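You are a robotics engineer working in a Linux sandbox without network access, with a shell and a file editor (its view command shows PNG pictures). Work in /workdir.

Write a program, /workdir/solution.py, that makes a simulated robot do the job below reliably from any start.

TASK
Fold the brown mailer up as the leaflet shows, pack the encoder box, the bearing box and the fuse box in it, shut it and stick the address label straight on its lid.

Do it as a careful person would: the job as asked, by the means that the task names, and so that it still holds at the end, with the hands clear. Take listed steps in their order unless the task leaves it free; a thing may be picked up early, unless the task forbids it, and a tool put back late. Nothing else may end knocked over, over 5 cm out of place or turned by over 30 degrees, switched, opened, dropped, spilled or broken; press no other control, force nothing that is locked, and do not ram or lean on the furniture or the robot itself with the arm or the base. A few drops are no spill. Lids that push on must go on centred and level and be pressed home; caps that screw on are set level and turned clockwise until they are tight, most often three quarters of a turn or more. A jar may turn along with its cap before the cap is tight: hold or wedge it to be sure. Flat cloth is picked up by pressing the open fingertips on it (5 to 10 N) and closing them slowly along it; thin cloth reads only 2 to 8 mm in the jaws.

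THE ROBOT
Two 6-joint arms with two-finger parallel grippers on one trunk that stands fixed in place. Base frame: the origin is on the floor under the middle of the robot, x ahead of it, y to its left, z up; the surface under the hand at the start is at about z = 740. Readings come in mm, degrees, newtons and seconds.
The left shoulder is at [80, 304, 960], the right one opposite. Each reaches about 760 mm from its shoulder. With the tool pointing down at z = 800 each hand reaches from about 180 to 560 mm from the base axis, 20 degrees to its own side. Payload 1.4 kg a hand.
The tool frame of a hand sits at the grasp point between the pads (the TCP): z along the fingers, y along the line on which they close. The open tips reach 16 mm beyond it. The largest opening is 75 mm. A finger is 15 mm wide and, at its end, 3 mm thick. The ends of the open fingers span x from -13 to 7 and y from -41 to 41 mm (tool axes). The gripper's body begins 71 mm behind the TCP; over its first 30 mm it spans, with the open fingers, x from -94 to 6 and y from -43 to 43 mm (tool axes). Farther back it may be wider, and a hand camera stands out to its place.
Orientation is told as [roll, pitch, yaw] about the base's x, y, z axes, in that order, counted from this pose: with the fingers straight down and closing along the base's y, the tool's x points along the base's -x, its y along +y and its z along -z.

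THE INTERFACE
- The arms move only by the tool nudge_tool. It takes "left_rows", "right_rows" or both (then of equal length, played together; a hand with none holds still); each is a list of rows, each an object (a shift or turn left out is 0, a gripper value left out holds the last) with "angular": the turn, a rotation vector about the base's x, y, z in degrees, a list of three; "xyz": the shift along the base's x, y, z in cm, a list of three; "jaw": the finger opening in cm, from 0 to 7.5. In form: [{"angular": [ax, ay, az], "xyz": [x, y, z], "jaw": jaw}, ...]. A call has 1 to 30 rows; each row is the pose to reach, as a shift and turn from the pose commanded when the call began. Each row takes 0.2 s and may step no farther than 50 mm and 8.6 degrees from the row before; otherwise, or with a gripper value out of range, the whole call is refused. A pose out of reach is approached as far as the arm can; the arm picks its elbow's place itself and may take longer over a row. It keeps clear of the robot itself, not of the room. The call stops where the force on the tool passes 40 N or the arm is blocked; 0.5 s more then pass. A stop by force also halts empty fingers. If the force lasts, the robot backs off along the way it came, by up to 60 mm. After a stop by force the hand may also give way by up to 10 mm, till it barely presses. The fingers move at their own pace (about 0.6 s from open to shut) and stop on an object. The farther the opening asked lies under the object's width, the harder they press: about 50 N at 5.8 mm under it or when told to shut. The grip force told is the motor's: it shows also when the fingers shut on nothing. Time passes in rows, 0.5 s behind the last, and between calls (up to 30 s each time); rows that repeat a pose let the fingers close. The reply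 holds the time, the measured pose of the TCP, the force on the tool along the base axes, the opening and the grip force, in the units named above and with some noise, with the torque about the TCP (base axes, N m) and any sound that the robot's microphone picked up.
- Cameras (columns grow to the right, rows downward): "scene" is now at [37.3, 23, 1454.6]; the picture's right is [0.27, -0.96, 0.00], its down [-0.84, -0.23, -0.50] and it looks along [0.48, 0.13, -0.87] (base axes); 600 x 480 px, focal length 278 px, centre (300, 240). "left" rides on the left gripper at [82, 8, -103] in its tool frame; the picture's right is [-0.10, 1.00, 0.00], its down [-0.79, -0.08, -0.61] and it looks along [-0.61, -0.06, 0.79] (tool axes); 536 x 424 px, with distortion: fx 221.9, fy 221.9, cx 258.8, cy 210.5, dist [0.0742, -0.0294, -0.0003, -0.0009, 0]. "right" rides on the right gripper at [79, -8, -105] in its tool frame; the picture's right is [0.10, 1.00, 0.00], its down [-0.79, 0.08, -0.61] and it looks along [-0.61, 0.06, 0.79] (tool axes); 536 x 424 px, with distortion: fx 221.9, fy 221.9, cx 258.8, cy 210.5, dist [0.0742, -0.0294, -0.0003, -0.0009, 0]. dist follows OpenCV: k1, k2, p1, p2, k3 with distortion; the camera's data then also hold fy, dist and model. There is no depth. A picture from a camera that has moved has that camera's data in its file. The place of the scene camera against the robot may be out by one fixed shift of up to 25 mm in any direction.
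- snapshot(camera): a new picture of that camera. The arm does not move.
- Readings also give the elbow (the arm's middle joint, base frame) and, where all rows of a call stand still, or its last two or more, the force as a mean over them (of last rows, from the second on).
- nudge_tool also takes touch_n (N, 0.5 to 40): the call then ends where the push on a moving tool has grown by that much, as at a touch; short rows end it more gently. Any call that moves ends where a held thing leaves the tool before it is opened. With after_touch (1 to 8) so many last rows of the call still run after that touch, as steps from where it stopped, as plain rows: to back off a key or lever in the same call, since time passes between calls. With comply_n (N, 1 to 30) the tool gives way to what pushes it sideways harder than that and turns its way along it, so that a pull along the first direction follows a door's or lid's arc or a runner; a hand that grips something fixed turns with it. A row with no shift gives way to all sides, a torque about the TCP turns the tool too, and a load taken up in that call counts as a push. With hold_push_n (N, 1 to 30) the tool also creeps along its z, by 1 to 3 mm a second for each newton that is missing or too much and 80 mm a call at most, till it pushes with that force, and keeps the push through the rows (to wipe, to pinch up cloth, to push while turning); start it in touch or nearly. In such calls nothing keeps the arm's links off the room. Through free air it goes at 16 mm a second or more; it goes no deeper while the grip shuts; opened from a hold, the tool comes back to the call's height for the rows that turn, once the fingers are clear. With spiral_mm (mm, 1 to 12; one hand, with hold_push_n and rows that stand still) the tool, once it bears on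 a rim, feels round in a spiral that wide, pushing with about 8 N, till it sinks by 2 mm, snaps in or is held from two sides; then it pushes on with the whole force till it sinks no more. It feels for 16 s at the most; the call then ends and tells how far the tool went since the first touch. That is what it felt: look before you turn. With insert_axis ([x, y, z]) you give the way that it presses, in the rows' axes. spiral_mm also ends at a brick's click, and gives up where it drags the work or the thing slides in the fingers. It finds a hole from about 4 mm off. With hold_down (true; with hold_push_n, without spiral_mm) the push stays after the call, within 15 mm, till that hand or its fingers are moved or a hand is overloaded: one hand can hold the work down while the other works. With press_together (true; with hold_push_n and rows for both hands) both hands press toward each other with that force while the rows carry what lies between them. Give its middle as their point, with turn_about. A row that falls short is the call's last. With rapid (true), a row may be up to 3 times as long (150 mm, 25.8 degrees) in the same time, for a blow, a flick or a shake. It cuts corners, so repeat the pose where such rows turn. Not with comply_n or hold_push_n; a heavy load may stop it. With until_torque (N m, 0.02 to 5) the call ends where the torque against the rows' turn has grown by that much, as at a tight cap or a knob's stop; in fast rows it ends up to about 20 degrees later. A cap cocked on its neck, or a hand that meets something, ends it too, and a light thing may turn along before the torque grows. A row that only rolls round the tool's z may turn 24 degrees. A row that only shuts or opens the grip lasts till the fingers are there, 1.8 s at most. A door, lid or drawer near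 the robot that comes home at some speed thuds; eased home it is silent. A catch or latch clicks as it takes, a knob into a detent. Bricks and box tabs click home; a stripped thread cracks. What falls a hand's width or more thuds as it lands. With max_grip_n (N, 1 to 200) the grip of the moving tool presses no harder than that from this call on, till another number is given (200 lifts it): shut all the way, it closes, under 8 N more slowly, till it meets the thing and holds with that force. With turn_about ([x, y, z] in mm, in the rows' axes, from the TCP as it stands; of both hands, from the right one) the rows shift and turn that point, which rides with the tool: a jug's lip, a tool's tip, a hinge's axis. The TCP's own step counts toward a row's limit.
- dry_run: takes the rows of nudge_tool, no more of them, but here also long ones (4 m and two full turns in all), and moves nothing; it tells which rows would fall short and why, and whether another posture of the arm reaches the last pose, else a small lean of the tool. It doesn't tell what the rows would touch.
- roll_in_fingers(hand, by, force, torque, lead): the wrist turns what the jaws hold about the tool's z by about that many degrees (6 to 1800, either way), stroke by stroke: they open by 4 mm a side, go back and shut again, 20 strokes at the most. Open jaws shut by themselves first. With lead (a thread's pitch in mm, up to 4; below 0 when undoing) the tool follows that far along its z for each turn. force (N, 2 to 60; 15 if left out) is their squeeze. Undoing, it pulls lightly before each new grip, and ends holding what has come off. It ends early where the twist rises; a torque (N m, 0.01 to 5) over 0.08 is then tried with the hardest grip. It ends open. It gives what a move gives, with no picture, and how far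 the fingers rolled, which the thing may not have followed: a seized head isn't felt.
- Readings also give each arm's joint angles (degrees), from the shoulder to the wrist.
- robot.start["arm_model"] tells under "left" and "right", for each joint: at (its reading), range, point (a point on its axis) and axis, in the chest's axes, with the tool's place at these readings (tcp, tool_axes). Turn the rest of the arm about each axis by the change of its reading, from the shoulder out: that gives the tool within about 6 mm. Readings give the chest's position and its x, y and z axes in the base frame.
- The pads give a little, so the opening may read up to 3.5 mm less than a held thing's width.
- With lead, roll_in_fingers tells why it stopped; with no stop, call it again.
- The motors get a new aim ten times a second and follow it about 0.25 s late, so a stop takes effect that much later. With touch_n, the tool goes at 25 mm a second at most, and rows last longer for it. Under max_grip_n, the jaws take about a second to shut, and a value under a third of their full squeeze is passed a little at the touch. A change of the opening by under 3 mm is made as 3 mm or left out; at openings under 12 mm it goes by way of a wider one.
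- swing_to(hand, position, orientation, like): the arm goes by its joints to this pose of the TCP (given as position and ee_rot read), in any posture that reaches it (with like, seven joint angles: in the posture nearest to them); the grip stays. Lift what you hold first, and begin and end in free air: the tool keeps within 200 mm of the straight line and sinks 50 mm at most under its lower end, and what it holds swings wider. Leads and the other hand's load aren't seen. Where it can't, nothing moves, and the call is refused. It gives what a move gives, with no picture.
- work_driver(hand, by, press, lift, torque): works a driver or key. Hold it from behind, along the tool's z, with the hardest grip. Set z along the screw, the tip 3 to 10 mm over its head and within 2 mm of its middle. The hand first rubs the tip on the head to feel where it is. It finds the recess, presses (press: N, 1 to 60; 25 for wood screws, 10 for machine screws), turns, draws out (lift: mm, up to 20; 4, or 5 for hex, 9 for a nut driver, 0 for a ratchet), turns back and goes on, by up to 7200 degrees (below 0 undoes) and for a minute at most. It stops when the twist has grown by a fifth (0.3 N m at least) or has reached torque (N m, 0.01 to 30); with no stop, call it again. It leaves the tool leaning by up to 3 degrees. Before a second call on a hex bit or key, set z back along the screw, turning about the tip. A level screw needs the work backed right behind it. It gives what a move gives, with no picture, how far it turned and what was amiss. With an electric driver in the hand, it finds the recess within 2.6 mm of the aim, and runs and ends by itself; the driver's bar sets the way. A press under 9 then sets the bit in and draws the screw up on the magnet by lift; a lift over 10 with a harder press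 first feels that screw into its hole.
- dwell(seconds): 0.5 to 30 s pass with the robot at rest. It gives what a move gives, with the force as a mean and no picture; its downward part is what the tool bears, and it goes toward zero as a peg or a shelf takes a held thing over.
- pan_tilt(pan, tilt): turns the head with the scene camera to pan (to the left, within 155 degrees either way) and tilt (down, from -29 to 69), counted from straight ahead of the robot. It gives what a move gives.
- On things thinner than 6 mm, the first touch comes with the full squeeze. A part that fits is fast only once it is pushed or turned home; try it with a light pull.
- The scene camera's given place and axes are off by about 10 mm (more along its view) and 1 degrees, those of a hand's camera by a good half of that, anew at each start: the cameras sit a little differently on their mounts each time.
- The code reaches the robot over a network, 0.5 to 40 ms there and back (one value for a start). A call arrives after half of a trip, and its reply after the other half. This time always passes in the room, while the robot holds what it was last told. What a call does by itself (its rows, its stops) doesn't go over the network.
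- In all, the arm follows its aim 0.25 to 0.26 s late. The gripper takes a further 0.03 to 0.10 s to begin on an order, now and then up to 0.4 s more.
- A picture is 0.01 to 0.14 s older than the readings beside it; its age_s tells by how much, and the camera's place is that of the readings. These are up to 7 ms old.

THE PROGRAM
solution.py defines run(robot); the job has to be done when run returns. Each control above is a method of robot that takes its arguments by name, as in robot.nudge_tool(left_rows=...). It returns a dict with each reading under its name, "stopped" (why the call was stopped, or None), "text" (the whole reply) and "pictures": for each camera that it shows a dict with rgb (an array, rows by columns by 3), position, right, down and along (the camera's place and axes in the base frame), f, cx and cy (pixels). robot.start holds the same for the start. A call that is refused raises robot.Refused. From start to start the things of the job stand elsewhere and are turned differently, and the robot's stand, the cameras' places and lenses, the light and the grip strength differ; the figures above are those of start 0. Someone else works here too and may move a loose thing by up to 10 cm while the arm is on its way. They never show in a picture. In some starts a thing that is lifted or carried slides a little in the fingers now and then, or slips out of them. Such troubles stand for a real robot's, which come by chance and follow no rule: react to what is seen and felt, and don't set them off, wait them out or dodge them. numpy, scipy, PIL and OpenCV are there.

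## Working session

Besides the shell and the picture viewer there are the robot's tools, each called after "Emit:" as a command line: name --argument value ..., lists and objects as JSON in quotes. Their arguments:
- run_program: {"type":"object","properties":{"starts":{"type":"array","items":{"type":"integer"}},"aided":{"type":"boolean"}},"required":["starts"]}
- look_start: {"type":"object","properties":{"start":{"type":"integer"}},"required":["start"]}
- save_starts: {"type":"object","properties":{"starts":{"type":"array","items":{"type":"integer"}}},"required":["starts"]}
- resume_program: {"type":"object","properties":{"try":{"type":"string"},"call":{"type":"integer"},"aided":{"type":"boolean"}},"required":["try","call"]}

Start 0 reads:
clock: 0.0
left_position: [296.9, 360.2, 952.5]
left_ee_rot: [0.5, -0.8, -1.3]
left_ft_force: [-0.3, -0.5, 0.7]
left_ft_torque: [0.0, 0.05, -0.03]
left_grip_width: 74.9
left_gripper_force: 0.0
left_joint angles: [-11.7, 2.8, 0.0, 107.8, 68.5, 90.3, -13.0]
left_elbow: [92.1, 307.2, 1223.9]
right_position: [269.3, 16.5, 977.6]
right_ee_rot: [1.2, 0.2, 1.1]
right_ft_force: [0.6, 0.0, 0.1]
right_ft_torque: [-0.01, 0.02, 0.01]
right_grip_width: 74.9
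right_gripper_force: 0.1
right_joint angles: [51.0, 30.1, 0.0, 67.1, 82.1, 89.1, 49.9]
right_elbow: [156.0, -182.0, 1189.0]
chest position: [-0.0, 0.1, 960.0]
chest axes: [[1.0, 0.0, 0.0], [0.0, 1.0, 0.0], [0.0, 0.0, 1.0]]
head pan, tilt: [15.4, 60.2]
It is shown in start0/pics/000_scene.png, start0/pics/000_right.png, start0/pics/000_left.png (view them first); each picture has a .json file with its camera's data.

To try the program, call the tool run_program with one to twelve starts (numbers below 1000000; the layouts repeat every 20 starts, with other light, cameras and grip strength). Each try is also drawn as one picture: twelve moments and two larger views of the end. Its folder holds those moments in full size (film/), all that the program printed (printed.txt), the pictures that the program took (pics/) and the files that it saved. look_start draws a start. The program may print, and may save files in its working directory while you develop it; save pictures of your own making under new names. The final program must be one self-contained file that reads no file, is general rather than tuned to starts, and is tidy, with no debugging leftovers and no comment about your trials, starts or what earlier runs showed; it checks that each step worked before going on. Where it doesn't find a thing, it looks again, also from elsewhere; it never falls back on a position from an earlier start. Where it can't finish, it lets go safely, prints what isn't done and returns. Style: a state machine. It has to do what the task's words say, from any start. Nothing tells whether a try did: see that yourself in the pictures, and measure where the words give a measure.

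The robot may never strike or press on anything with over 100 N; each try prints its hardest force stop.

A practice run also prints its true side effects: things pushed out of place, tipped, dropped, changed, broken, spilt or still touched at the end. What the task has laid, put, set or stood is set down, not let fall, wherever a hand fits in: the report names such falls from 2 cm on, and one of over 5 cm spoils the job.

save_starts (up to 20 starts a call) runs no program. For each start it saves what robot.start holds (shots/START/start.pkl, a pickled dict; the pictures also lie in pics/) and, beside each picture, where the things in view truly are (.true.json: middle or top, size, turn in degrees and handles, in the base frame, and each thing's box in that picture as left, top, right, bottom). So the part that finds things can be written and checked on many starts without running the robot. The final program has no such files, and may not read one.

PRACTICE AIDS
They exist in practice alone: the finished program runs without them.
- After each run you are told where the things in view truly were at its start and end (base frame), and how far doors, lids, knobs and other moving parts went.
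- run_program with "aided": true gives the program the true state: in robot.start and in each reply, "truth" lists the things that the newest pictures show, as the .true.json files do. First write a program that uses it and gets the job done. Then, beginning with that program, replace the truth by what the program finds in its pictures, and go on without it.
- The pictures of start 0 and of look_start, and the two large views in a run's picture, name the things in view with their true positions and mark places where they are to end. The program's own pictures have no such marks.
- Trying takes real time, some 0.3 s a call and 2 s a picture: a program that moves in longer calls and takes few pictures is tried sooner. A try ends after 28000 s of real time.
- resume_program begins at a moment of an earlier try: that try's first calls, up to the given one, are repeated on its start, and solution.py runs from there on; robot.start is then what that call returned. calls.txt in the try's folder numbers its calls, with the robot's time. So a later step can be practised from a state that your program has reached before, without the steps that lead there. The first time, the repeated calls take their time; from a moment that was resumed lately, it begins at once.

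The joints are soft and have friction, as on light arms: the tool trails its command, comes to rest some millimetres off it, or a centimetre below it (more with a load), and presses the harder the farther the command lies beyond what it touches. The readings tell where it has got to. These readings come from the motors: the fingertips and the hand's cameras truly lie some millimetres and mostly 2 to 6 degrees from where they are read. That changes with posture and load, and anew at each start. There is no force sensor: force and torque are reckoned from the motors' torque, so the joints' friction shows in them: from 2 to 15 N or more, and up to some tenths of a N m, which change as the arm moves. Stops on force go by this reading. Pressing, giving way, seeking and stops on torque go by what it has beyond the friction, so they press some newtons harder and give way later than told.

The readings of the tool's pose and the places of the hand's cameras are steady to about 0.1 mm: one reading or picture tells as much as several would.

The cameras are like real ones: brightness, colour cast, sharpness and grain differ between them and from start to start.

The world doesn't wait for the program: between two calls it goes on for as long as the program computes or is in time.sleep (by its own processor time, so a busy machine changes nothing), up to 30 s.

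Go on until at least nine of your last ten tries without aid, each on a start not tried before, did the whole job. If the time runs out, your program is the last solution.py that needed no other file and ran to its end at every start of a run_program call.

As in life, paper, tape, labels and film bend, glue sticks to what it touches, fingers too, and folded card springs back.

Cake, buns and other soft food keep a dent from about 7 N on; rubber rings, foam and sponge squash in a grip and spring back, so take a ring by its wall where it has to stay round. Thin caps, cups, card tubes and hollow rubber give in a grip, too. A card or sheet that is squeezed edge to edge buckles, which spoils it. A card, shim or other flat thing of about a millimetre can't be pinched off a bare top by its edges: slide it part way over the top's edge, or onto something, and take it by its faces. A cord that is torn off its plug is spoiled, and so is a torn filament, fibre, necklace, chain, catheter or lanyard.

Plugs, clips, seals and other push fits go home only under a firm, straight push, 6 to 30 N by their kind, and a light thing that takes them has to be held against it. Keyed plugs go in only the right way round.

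```bash
cd /workdir; ls -laR . | head -50; cat start0/pics/*.json; nproc; free -g; python3 -V
```

```text
.:
total 16
drwxr-xr-x  4 agent agent 4096 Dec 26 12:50 .
drwxr-xr-x 22 root  root  4096 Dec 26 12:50 ..
drwxr-xr-x  2 agent agent 4096 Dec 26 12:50 pics
drwxr-xr-x  3 agent agent 4096 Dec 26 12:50 start0

./pics:
total 8
drwxr-xr-x 2 agent agent 4096 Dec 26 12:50 .
drwxr-xr-x 4 agent agent 4096 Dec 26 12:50 ..

./start0:
total 12
drwxr-xr-x 3 agent agent 4096 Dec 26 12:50 .
drwxr-xr-x 4 agent agent 4096 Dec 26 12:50 ..
drwxr-xr-x 2 agent agent 4096 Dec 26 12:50 pics

./start0/pics:
total 988
drwxr-xr-x 2 agent agent   4096 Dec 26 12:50 .
drwxr-xr-x 3 agent agent   4096 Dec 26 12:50 ..
-rw-r--r-- 1 agent agent    276 Jan  1  1970 000_left.json
-rw-r--r-- 1 agent agent 313902 Jan  1  1970 000_left.png
-rw-r--r-- 1 agent agent    272 Jan  1  1970 000_right.json
-rw-r--r-- 1 agent agent 280118 Jan  1  1970 000_right.png
-rw-r--r-- 1 agent agent    193 Jan  1  1970 000_scene.json
-rw-r--r-- 1 agent agent 390184 Jan  1  1970 000_scene.png
{"position": [213.2, 369.5, 1054.2], "right": [0.1203, 0.9927, 0.0091], "down": [0.7766, -0.0999, 0.6221], "along": [0.6184, -0.0677, -0.783], "f": 221.9, "cx": 258.8, "cy": 210.5, "fy": 221.9, "dist": [0.0742, -0.0294, -0.0003, -0.0009, 0], "model": "radial", "age_s": 0.083}{"position": [190.1, 5.2, 1082.0], "right": [-0.116, 0.993, 0.0207], "down": [0.7875, 0.0792, 0.6112], "along": [0.6053, 0.0872, -0.7912], "f": 221.9, "cx": 258.8, "cy": 210.5, "fy": 221.9, "dist": [0.0742, -0.0294, -0.0003, -0.0009, 0], "model": "radial", "age_s": 0.079}{"position": [37.3, 23.0, 1454.6], "right": [0.2662, -0.9639, 0.0], "down": [-0.8363, -0.231, -0.4973], "along": [0.4793, 0.1324, -0.8676], "f": 277.9, "cx": 300.0, "cy": 240.0, "age_s": 0.067}2
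               total        used        free      shared  buff/cache   available
Mem:               3           0           3           0           0           3
Swap:              0           0           0
Python 3.13.15
```

View /workdir/start0/pics/000_scene.png

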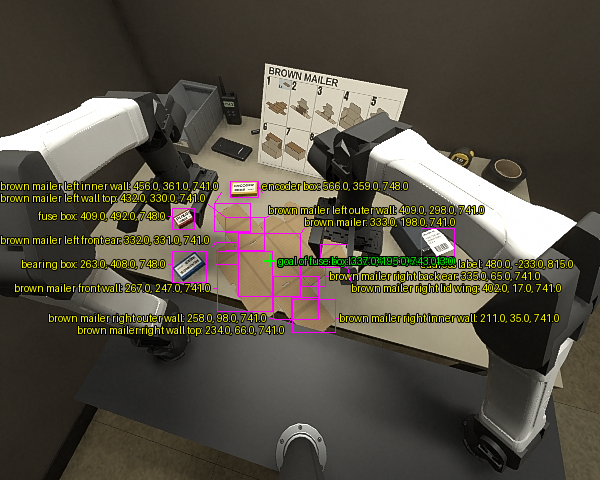

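View /workdir/start0/pics/000_right.png

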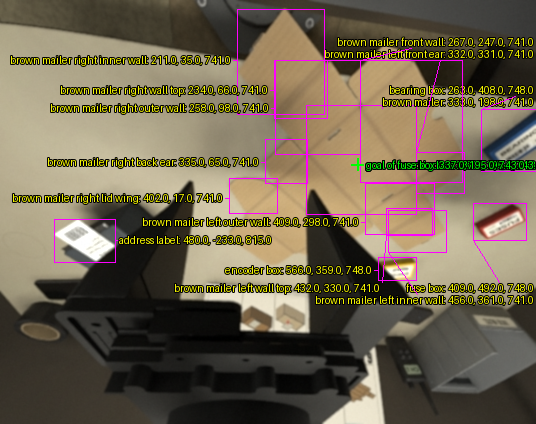

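View /workdir/start0/pics/000_left.png

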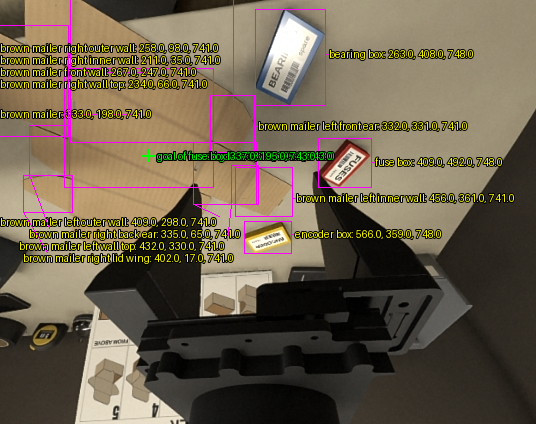

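Emit:
save_starts --starts '[0,1,2,3,4,5,6,7,8,9,10,11,12,13,14,15,16,17,18,19]'

```text
shots/0: start.pkl, pics/000_scene.true.json, pics/000_right.true.json, pics/000_left.true.json
shots/1: start.pkl, pics/000_scene.true.json, pics/000_right.true.json, pics/000_left.true.json
shots/2: start.pkl, pics/000_scene.true.json, pics/000_right.true.json, pics/000_left.true.json
shots/3: start.pkl, pics/000_scene.true.json, pics/000_right.true.json, pics/000_left.true.json
shots/4: start.pkl, pics/000_scene.true.json, pics/000_right.true.json, pics/000_left.true.json
shots/5: start.pkl, pics/000_scene.true.json, pics/000_right.true.json, pics/000_left.true.json
shots/6: start.pkl, pics/000_scene.true.json, pics/000_right.true.json, pics/000_left.true.json
shots/7: start.pkl, pics/000_scene.true.json, pics/000_right.true.json, pics/000_left.true.json
shots/8: start.pkl, pics/000_scene.true.json, pics/000_right.true.json, pics/000_left.true.json
shots/9: start.pkl, pics/000_scene.true.json, pics/000_right.true.json, pics/000_left.true.json
shots/10: start.pkl, pics/000_scene.true.json, pics/000_right.true.json, pics/000_left.true.json
shots/11: start.pkl, pics/000_scene.true.json, pics/000_right.true.json, pics/000_left.true.json
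shots/12: start.pkl, pics/000_scene.true.json, pics/000_right.true.json, pics/000_left.true.json
shots/13: start.pkl, pics/000_scene.true.json, pics/000_right.true.json, pics/000_left.true.json
shots/14: start.pkl, pics/000_scene.true.json, pics/000_right.true.json, pics/000_left.true.json
shots/15: start.pkl, pics/000_scene.true.json, pics/000_right.true.json, pics/000_left.true.json
shots/16: start.pkl, pics/000_scene.true.json, pics/000_right.true.json, pics/000_left.true.json
shots/17: start.pkl, pics/000_scene.true.json, pics/000_right.true.json, pics/000_left.true.json
shots/18: start.pkl, pics/000_scene.true.json, pics/000_right.true.json, pics/000_left.true.json
shots/19: start.pkl, pics/000_scene.true.json, pics/000_right.true.json, pics/000_left.true.json
```

```bash
cd /workdir; ls shots/0 shots/0/pics; cat shots/0/pics/000_scene.true.json; echo; python3 -c "
import pickle
d=pickle.load(open('shots/0/start.pkl','rb'))
for k,v in d.items():
    if k=='pictures':
        for c,p in v.items(): print(c,{a:(b if a!='rgb' else b.shape) for a,b in p.items()})
    else: print(k,':',v)
"; pip list 2>/dev/null
```

```text
shots/0:
pics
start.pkl

shots/0/pics:
000_left.json
000_left.png
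000_left.true.json
000_right.json
000_right.png
000_right.true.json
000_scene.json
000_scene.png
000_scene.true.json
{"time_s": 0.0, "things": [{"name": "brown mailer", "centre": [333.0, 198.0, 741.0], "size": [176.0, 93.0, 3.0], "yaw": -127.0, "tilt": 0, "foot_top_z": [740.0, 743.0], "box": [238, 233, 300, 296]}, {"name": "encoder box", "centre": [566.0, 359.0, 748.0], "size": [85.0, 52.0, 16.0], "yaw": -72.0, "tilt": 0, "foot_top_z": [740.0, 756.0], "box": [230, 181, 258, 197]}, {"name": "brown mailer inside", "top": [337.0, 195.0, 743.0], "size": [132.0, 66.0], "yaw": -127.0}, {"name": "bearing box", "centre": [263.0, 408.0, 748.0], "size": [75.0, 48.0, 16.0], "yaw": 150.0, "tilt": 0, "foot_top_z": [740.0, 756.0], "box": [172, 251, 206, 282]}, {"name": "fuse box", "centre": [409.0, 492.0, 748.0], "size": [65.0, 42.0, 16.0], "yaw": -36.0, "tilt": 0, "foot_top_z": [740.0, 756.0], "box": [172, 208, 194, 229]}, {"name": "address label", "centre": [480.0, -233.0, 815.0], "size": [55.0, 72.0, 0.0], "yaw": -52.0, "tilt": 0, "foot_top_z": [815.0, 816.0], "box": [421, 228, 454, 256]}, {"name": "brown mailer left front ear", "centre": [332.0, 331.0, 741.0], "handles": [[343.0, 340.0, 741.0]], "moves": "turns", "axis": [0.8, -0.6, 0.0], "pivot": [317.0, 316.0, 741.0], "now": -0.0, "shut_open": [90.0, 0.0], "box": [215, 242, 238, 264]}, {"name": "brown mailer right inner wall", "centre": [211.0, 35.0, 741.0], "handles": [[194.0, 12.0, 741.0]], "moves": "turns", "axis": [-0.8, 0.6, 0.0], "pivot": [232.0, 63.0, 741.0], "now": -0.0, "shut_open": [90.0, 0.0], "box": [292, 299, 335, 332]}, {"name": "brown mailer front wall", "centre": [267.0, 247.0, 741.0], "moves": "turns", "axis": [0.6, 0.8, 0.0], "pivot": [296.0, 226.0, 741.0], "now": -0.0, "shut_open": [90.0, 0.0], "box": [217, 251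, 272, 311]}, {"name": "brown mailer right wall top", "centre": [234.0, 66.0, 741.0], "moves": "turns", "axis": [-0.8, 0.6, 0.0], "pivot": [237.0, 69.0, 741.0], "now": -0.0, "shut_open": [90.0, 0.0], "box": [291, 297, 318, 319]}, {"name": "brown mailer left outer wall", "centre": [409.0, 298.0, 741.0], "moves": "turns", "axis": [0.8, -0.6, 0.0], "pivot": [386.0, 268.0, 741.0], "now": -0.0, "shut_open": [90.0, 0.0], "box": [225, 217, 264, 250]}, {"name": "brown mailer right back ear", "centre": [335.0, 65.0, 741.0], "handles": [[324.0, 56.0, 741.0]], "moves": "turns", "axis": [-0.8, 0.6, 0.0], "pivot": [349.0, 80.0, 741.0], "now": 0.0, "shut_open": [90.0, 0.0], "box": [301, 262, 325, 286]}, {"name": "brown mailer right outer wall", "centre": [258.0, 98.0, 741.0], "moves": "turns", "axis": [-0.8, 0.6, 0.0], "pivot": [280.0, 127.0, 741.0], "now": -0.0, "shut_open": [90.0, 0.0], "box": [273, 276, 318, 319]}, {"name": "brown mailer left wall top", "centre": [432.0, 330.0, 741.0], "moves": "turns", "axis": [0.8, -0.6, 0.0], "pivot": [430.0, 327.0, 741.0], "now": -0.0, "shut_open": [90.0, 0.0], "box": [225, 217, 250, 232]}, {"name": "brown mailer left inner wall", "centre": [456.0, 361.0, 741.0], "handles": [[473.0, 383.0, 741.0]], "moves": "turns", "axis": [0.8, -0.6, 0.0], "pivot": [434.0, 332.0, 741.0], "now": -0.0, "shut_open": [90.0, 0.0], "box": [214, 203, 250, 231]}, {"name": "brown mailer right lid wing", "centre": [402.0, 17.0, 741.0], "handles": [[390.0, -10.0, 741.0]], "moves": "turns", "axis": [-0.8, 0.6, 0.0], "pivot": [417.0, 38.0, 741.0], "now": 0.0, "shut_open": [90.0, 0.0], "box": [320, 244, 347, 267]}]}
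stopped : None
text : clock: 0.0
left_position: [296.9, 360.2, 952.5]
left_ee_rot: [0.5, -0.8, -1.3]
left_ft_force: [-0.3, -0.5, 0.7]
left_ft_torque: [0.0, 0.05, -0.03]
left_grip_width: 74.9
left_gripper_force: 0.0
left_joint angles: [-11.7, 2.8, 0.0, 107.8, 68.5, 90.3, -13.0]
left_elbow: [92.1, 307.2, 1223.9]
right_position: [269.3, 16.5, 977.6]
right_ee_rot: [1.2, 0.2, 1.1]
right_ft_force: [0.6, 0.0, 0.1]
right_ft_torque: [-0.01, 0.02, 0.01]
right_grip_width: 74.9
right_gripper_force: 0.1
right_joint angles: [51.0, 30.1, 0.0, 67.1, 82.1, 89.1, 49.9]
right_elbow: [156.0, -182.0, 1189.0]
chest position: [-0.0, 0.1, 960.0]
chest axes: [[1.0, 0.0, 0.0], [0.0, 1.0, 0.0], [0.0, 0.0, 1.0]]
head pan, tilt: [15.4, 60.2]
clock : 0.0
left_position : [296.9, 360.2, 952.5]
left_ee_rot : [0.5, -0.8, -1.3]
left_ft_force : [-0.3, -0.5, 0.7]
left_ft_torque : [0.0, 0.05, -0.03]
left_grip_width : 74.9
left_gripper_force : 0.0
left_joint angles : [-11.7, 2.8, 0.0, 107.8, 68.5, 90.3, -13.0]
left_elbow : [92.1, 307.2, 1223.9]
right_position : [269.3, 16.5, 977.6]
right_ee_rot : [1.2, 0.2, 1.1]
right_ft_force : [0.6, 0.0, 0.1]
right_ft_torque : [-0.01, 0.02, 0.01]
right_grip_width : 74.9
right_gripper_force : 0.1
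right_joint angles : [51.0, 30.1, 0.0, 67.1, 82.1, 89.1, 49.9]
right_elbow : [156.0, -182.0, 1189.0]
chest position : [-0.0, 0.1, 960.0]
chest axes : [[1.0, 0.0, 0.0], [0.0, 1.0, 0.0], [0.0, 0.0, 1.0]]
head pan, tilt : [15.4, 60.2]
scene {'position': array([  37.3,   23. , 1454.6]), 'right': array([ 0.2662, -0.9639,  0.    ]), 'down': array([-0.8363, -0.231 , -0.4973]), 'along': array([ 0.4793,  0.1324, -0.8676]), 'f': 277.9, 'cx': 300.0, 'cy': 240.0, 'age_s': 0.067, 'rgb': (480, 600, 3)}
right {'position': array([ 190.1,    5.2, 1082. ]), 'right': array([-0.116 ,  0.993 ,  0.0207]), 'down': array([0.7875, 0.0792, 0.6112]), 'along': array([ 0.6053,  0.0872, -0.7912]), 'f': 221.9, 'cx': 258.8, 'cy': 210.5, 'fy': 221.9, 'dist': array([ 0.0742, -0.0294, -0.0003, -0.0009,  0.    ]), 'model': 'radial', 'age_s': 0.079, 'rgb': (424, 536, 3)}
left {'position': array([ 213.2,  369.5, 1054.2]), 'right': array([0.1203, 0.9927, 0.0091]), 'down': array([ 0.7766, -0.0999,  0.6221]), 'along': array([ 0.6184, -0.0677, -0.783 ]), 'f': 221.9, 'cx': 258.8, 'cy': 210.5, 'fy': 221.9, 'dist': array([ 0.0742, -0.0294, -0.0003, -0.0009,  0.    ]), 'model': 'radial', 'age_s': 0.083, 'rgb': (424, 536, 3)}
arm_model : {'left': {'at': [-11.75, 2.84, 0.0, 107.83, 68.49, 90.27, -13.02], 'range': [[-148.0, 173.0], [-88.0, 118.0], [0.0, 0.0], [2.0, 175.0], [-88.0, 88.0], [2.0, 178.0], [-118.0, 118.0]], 'point': [[60.0, 300.0, -40.9], [79.6, 304.0, 0.0], [79.6, 304.0, 0.0], [92.4, 306.7, 263.7], [337.6, 357.7, 233.3], [377.3, 366.0, 159.9], [339.1, 358.2, 124.0]], 'axis': [[0.0, 0.0, -1.0], [-0.2036, 0.9791, 0.0], [0.0, 0.0, 0.0], [-0.2036, 0.9791, 0.0], [-0.2036, 0.9791, 0.0], [0.979, 0.2036, 0.0147], [-0.0134, -0.0077, 0.9999]], 'slides': [False, False, False, False, False, False, False], 'tcp': [296.9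, 360.2, -7.5], 'tool_axes': [[-0.9997, 0.0222, -0.0133], [0.0221, 0.9997, 0.008], [0.0134, 0.0077, -0.9999]]}, 'right': {'at': [51.04, 30.05, 0.0, 67.09, 82.08, 89.09, 49.93], 'range': [[-148.0, 173.0], [-88.0, 118.0], [0.0, 0.0], [2.0, 175.0], [-88.0, 88.0], [2.0, 178.0], [-118.0, 118.0]], 'point': [[60.0, -300.0, -40.9], [72.6, -284.4, 0.0], [72.6, -284.4, 0.0], [155.7, -181.6, 228.5], [313.2, 13.2, 257.6], [338.7, 44.7, 184.2], [313.8, 14.7, 148.3]], 'axis': [[0.0, 0.0, 1.0], [-0.7776, 0.6288, 0.0], [0.0, 0.0, 0.0], [-0.7776, 0.6288, 0.0], [-0.7776, 0.6288, 0.0], [-0.6287, -0.7775, -0.0137], [-0.0038, 0.0207, -0.9998]], 'slides': [False, False, False, False, False, False, False], 'tcp': [269.3, 16.5, 17.5], 'tool_axes': [[-0.9998, -0.0195, 0.0034], [-0.0194, 0.9996, 0.0207], [-0.0038, 0.0207, -0.9998]]}}
```

```bash
cd /workdir; python3 -c "
import numpy, scipy, cv2, PIL; print(numpy.__version__, scipy.__version__, cv2.__version__, PIL.__version__)
"; python3 -c "import matplotlib" ; which gcc g++ ffmpeg
mkdir -p v; python3 -c "
import cv2, numpy as np
for k in range(0,20,6):
    ims=[cv2.imread(f'shots/{i}/pics/000_scene.png') for i in range(k,min(k+6,20))]
    while len(ims)<6: ims.append(np.zeros_like(ims[0]))
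    cv2.imwrite(f'v/sc{k}.png',np.vstack([np.hstack(ims[:3]),np.hstack(ims[3:])]))
"
python3 - <<'E'
import json
for i in range(20):
    t=json.load(open(f'shots/{i}/pics/000_scene.true.json'))['things']
    print(i)
    for x in t:
        if 'size' in x: print('   ',x['name'],x.get('centre',x.get('top')),x['size'],x['yaw'])
E
```

```text
2.3.5 1.16.1 4.12.0 12.3.0
0
    brown mailer [333.0, 198.0, 741.0] [176.0, 93.0, 3.0] -127.0
    encoder box [566.0, 359.0, 748.0] [85.0, 52.0, 16.0] -72.0
    brown mailer inside [337.0, 195.0, 743.0] [132.0, 66.0] -127.0
    bearing box [263.0, 408.0, 748.0] [75.0, 48.0, 16.0] 150.0
    fuse box [409.0, 492.0, 748.0] [65.0, 42.0, 16.0] -36.0
    address label [480.0, -233.0, 815.0] [55.0, 72.0, 0.0] -52.0
1
    brown mailer [427.0, -65.0, 741.0] [176.0, 93.0, 3.0] 126.0
    encoder box [253.0, 381.0, 748.0] [85.0, 52.0, 16.0] 120.0
    brown mailer inside [423.0, -68.0, 743.0] [132.0, 66.0] 126.0
    bearing box [396.0, 306.0, 748.0] [75.0, 48.0, 16.0] 122.0
    fuse box [193.0, 179.0, 748.0] [65.0, 42.0, 16.0] 61.0
    address label [410.0, -426.0, 815.0] [55.0, 72.0, 0.0] -85.0
    label feeder [456.0, -422.0, 777.0] [120.0, 118.0, 75.0] -85.0
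2
    brown mailer [479.0, -148.0, 741.0] [176.0, 93.0, 3.0] -97.0
    encoder box [666.0, 289.0, 748.0] [85.0, 52.0, 16.0] -157.0
    brown mailer inside [483.0, -149.0, 743.0] [132.0, 66.0] -97.0
    bearing box [454.0, 398.0, 748.0] [75.0, 48.0, 16.0] 180.0
    fuse box [482.0, 261.0, 748.0] [65.0, 42.0, 16.0] -129.0
    address label [633.0, -437.0, 815.0] [55.0, 72.0, 0.0] -56.0
3
    brown mailer [342.0, -99.0, 741.0] [176.0, 93.0, 3.0] -97.0
    encoder box [274.0, 132.0, 748.0] [85.0, 52.0, 16.0] -60.0
    brown mailer inside [346.0, -99.0, 743.0] [132.0, 66.0] -97.0
    bearing box [374.0, 250.0, 748.0] [75.0, 48.0, 16.0] -123.0
    fuse box [269.0, 295.0, 748.0] [65.0, 42.0, 16.0] -156.0
    address label [376.0, -446.0, 815.0] [55.0, 72.0, 0.0] -115.0
4
    brown mailer [381.0, 39.0, 741.0] [176.0, 93.0, 3.0] -94.0
    encoder box [578.0, 373.0, 748.0] [85.0, 52.0, 16.0] 28.0
    brown mailer inside [385.0, 39.0, 743.0] [132.0, 66.0] -94.0
    bearing box [576.0, 457.0, 748.0] [75.0, 48.0, 16.0] 180.0
    fuse box [517.0, 258.0, 748.0] [65.0, 42.0, 16.0] -120.0
    address label [377.0, -287.0, 815.0] [55.0, 72.0, 0.0] -67.0
    label feeder [420.0, -268.0, 777.0] [120.0, 118.0, 75.0] -67.0
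5
    brown mailer [372.0, -97.0, 741.0] [176.0, 93.0, 3.0] -54.0
    encoder box [285.0, 295.0, 748.0] [85.0, 52.0, 16.0] -30.0
    brown mailer inside [375.0, -94.0, 743.0] [132.0, 66.0] -54.0
    bearing box [401.0, 200.0, 748.0] [75.0, 48.0, 16.0] -115.0
    fuse box [505.0, 299.0, 748.0] [65.0, 42.0, 16.0] 177.0
    address label [378.0, -456.0, 815.0] [55.0, 72.0, 0.0] -86.0
6
    brown mailer [438.0, -82.0, 741.0] [176.0, 93.0, 3.0] 167.0
    encoder box [616.0, 113.0, 748.0] [85.0, 52.0, 16.0] -177.0
    brown mailer inside [437.0, -86.0, 743.0] [132.0, 66.0] 167.0
    bearing box [374.0, 143.0, 748.0] [75.0, 48.0, 16.0] -168.0
    fuse box [271.0, 299.0, 748.0] [65.0, 42.0, 16.0] 92.0
    address label [411.0, -498.0, 815.0] [55.0, 72.0, 0.0] -108.0
7
    brown mailer [384.0, -92.0, 741.0] [176.0, 93.0, 3.0] -105.0
    encoder box [537.0, 432.0, 748.0] [85.0, 52.0, 16.0] 60.0
    brown mailer inside [388.0, -93.0, 743.0] [132.0, 66.0] -105.0
    bearing box [373.0, 190.0, 748.0] [75.0, 48.0, 16.0] -135.0
    fuse box [573.0, 194.0, 748.0] [65.0, 42.0, 16.0] -161.0
    address label [585.0, -320.0, 815.0] [55.0, 72.0, 0.0] -125.0
8
    brown mailer [494.0, 6.0, 741.0] [176.0, 93.0, 3.0] 116.0
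    encoder box [477.0, 416.0, 748.0] [85.0, 52.0, 16.0] 19.0
    brown mailer inside [491.0, 4.0, 743.0] [132.0, 66.0] 116.0
    bearing box [465.0, 257.0, 748.0] [75.0, 48.0, 16.0] 20.0
    fuse box [589.0, 306.0, 748.0] [65.0, 42.0, 16.0] 149.0
    address label [405.0, -310.0, 815.0] [55.0, 72.0, 0.0] -86.0
    label feeder [452.0, -307.0, 777.0] [120.0, 118.0, 75.0] -86.0
9
    brown mailer [297.0, 105.0, 741.0] [176.0, 93.0, 3.0] -91.0
    encoder box [259.0, 439.0, 748.0] [85.0, 52.0, 16.0] -134.0
    brown mailer inside [301.0, 105.0, 743.0] [132.0, 66.0] -91.0
    bearing box [445.0, 417.0, 748.0] [75.0, 48.0, 16.0] 8.0
    fuse box [493.0, 330.0, 748.0] [65.0, 42.0, 16.0] 146.0
    address label [352.0, -218.0, 815.0] [55.0, 72.0, 0.0] -124.0
10
    brown mailer [554.0, -13.0, 741.0] [176.0, 93.0, 3.0] 86.0
    encoder box [501.0, 313.0, 748.0] [85.0, 52.0, 16.0] 49.0
    brown mailer inside [550.0, -12.0, 743.0] [132.0, 66.0] 86.0
    bearing box [361.0, 230.0, 748.0] [75.0, 48.0, 16.0] 39.0
    fuse box [665.0, 416.0, 748.0] [65.0, 42.0, 16.0] -168.0
    address label [354.0, -393.0, 815.0] [55.0, 72.0, 0.0] -95.0
11
    brown mailer [411.0, -59.0, 741.0] [176.0, 93.0, 3.0] 147.0
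    encoder box [429.0, 241.0, 748.0] [85.0, 52.0, 16.0] -105.0
    brown mailer inside [409.0, -62.0, 743.0] [132.0, 66.0] 147.0
    bearing box [534.0, 372.0, 748.0] [75.0, 48.0, 16.0] -104.0
    fuse box [617.0, 143.0, 748.0] [65.0, 42.0, 16.0] 40.0
    address label [439.0, -431.0, 815.0] [55.0, 72.0, 0.0] -53.0
12
    brown mailer [374.0, 130.0, 741.0] [176.0, 93.0, 3.0] -83.0
    encoder box [611.0, 399.0, 748.0] [85.0, 52.0, 16.0] 62.0
    brown mailer inside [378.0, 131.0, 743.0] [132.0, 66.0] -83.0
    bearing box [361.0, 525.0, 748.0] [75.0, 48.0, 16.0] 134.0
    fuse box [603.0, 305.0, 748.0] [65.0, 42.0, 16.0] -9.0
    address label [492.0, -137.0, 815.0] [55.0, 72.0, 0.0] -90.0
13
    brown mailer [312.0, 77.0, 741.0] [176.0, 93.0, 3.0] -59.0
    encoder box [260.0, 490.0, 748.0] [85.0, 52.0, 16.0] 56.0
    brown mailer inside [316.0, 79.0, 743.0] [132.0, 66.0] -59.0
    bearing box [429.0, 453.0, 748.0] [75.0, 48.0, 16.0] -19.0
    fuse box [505.0, 344.0, 748.0] [65.0, 42.0, 16.0] 80.0
    address label [379.0, -223.0, 815.0] [55.0, 72.0, 0.0] -104.0
14
    brown mailer [236.0, -8.0, 741.0] [176.0, 93.0, 3.0] -89.0
    encoder box [221.0, 291.0, 748.0] [85.0, 52.0, 16.0] 124.0
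    brown mailer inside [240.0, -8.0, 743.0] [132.0, 66.0] -89.0
    bearing box [405.0, 459.0, 748.0] [75.0, 48.0, 16.0] 178.0
    fuse box [351.0, 372.0, 748.0] [65.0, 42.0, 16.0] 5.0
    address label [464.0, -269.0, 815.0] [55.0, 72.0, 0.0] -56.0
15
    brown mailer [269.0, -53.0, 741.0] [176.0, 93.0, 3.0] -81.0
    encoder box [358.0, 211.0, 748.0] [85.0, 52.0, 16.0] 65.0
    brown mailer inside [273.0, -53.0, 743.0] [132.0, 66.0] -81.0
    bearing box [231.0, 300.0, 748.0] [75.0, 48.0, 16.0] -40.0
    fuse box [502.0, 292.0, 748.0] [65.0, 42.0, 16.0] 30.0
    address label [318.0, -391.0, 815.0] [55.0, 72.0, 0.0] -121.0
16
    brown mailer [424.0, -104.0, 741.0] [176.0, 93.0, 3.0] 179.0
    encoder box [401.0, 241.0, 748.0] [85.0, 52.0, 16.0] 130.0
    brown mailer inside [424.0, -108.0, 743.0] [132.0, 66.0] 179.0
    bearing box [367.0, 131.0, 748.0] [75.0, 48.0, 16.0] 64.0
    fuse box [461.0, 330.0, 748.0] [65.0, 42.0, 16.0] 0.0
    address label [489.0, -390.0, 815.0] [55.0, 72.0, 0.0] -117.0
17
    brown mailer [419.0, -168.0, 741.0] [176.0, 93.0, 3.0] -50.0
    encoder box [573.0, 164.0, 748.0] [85.0, 52.0, 16.0] -149.0
    brown mailer inside [422.0, -165.0, 743.0] [132.0, 66.0] -50.0
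    bearing box [416.0, 235.0, 748.0] [75.0, 48.0, 16.0] 124.0
    fuse box [643.0, 354.0, 748.0] [65.0, 42.0, 16.0] 152.0
    address label [446.0, -454.0, 815.0] [55.0, 72.0, 0.0] -69.0
18
    brown mailer [464.0, -8.0, 741.0] [176.0, 93.0, 3.0] -32.0
    encoder box [299.0, 261.0, 748.0] [85.0, 52.0, 16.0] 104.0
    brown mailer inside [466.0, -5.0, 743.0] [132.0, 66.0] -32.0
    bearing box [569.0, 388.0, 748.0] [75.0, 48.0, 16.0] 168.0
    fuse box [472.0, 344.0, 748.0] [65.0, 42.0, 16.0] -89.0
    address label [427.0, -339.0, 815.0] [55.0, 72.0, 0.0] -67.0
    label feeder [470.0, -320.0, 777.0] [120.0, 118.0, 75.0] -67.0
19
    brown mailer [451.0, 8.0, 741.0] [176.0, 93.0, 3.0] -73.0
    encoder box [472.0, 424.0, 748.0] [85.0, 52.0, 16.0] -57.0
    brown mailer inside [455.0, 9.0, 743.0] [132.0, 66.0] -73.0
    bearing box [528.0, 270.0, 748.0] [75.0, 48.0, 16.0] 175.0
    fuse box [567.0, 354.0, 748.0] [65.0, 42.0, 16.0] 97.0
    address label [538.0, -283.0, 815.0] [55.0, 72.0, 0.0] -93.0
    label feeder [585.0, -286.0, 777.0] [120.0, 118.0, 75.0] -93.0Traceback (most recent call last):
  File "<string>", line 1, in <module>
    import matplotlib
ModuleNotFoundError: No module named 'matplotlib'
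which: no gcc in (/usr/local/sbin:/usr/local/bin:/usr/sbin:/usr/bin:/sbin:/bin)
which: no g++ in (/usr/local/sbin:/usr/local/bin:/usr/sbin:/usr/bin:/sbin:/bin)
which: no ffmpeg in (/usr/local/sbin:/usr/local/bin:/usr/sbin:/usr/bin:/sbin:/bin)
```

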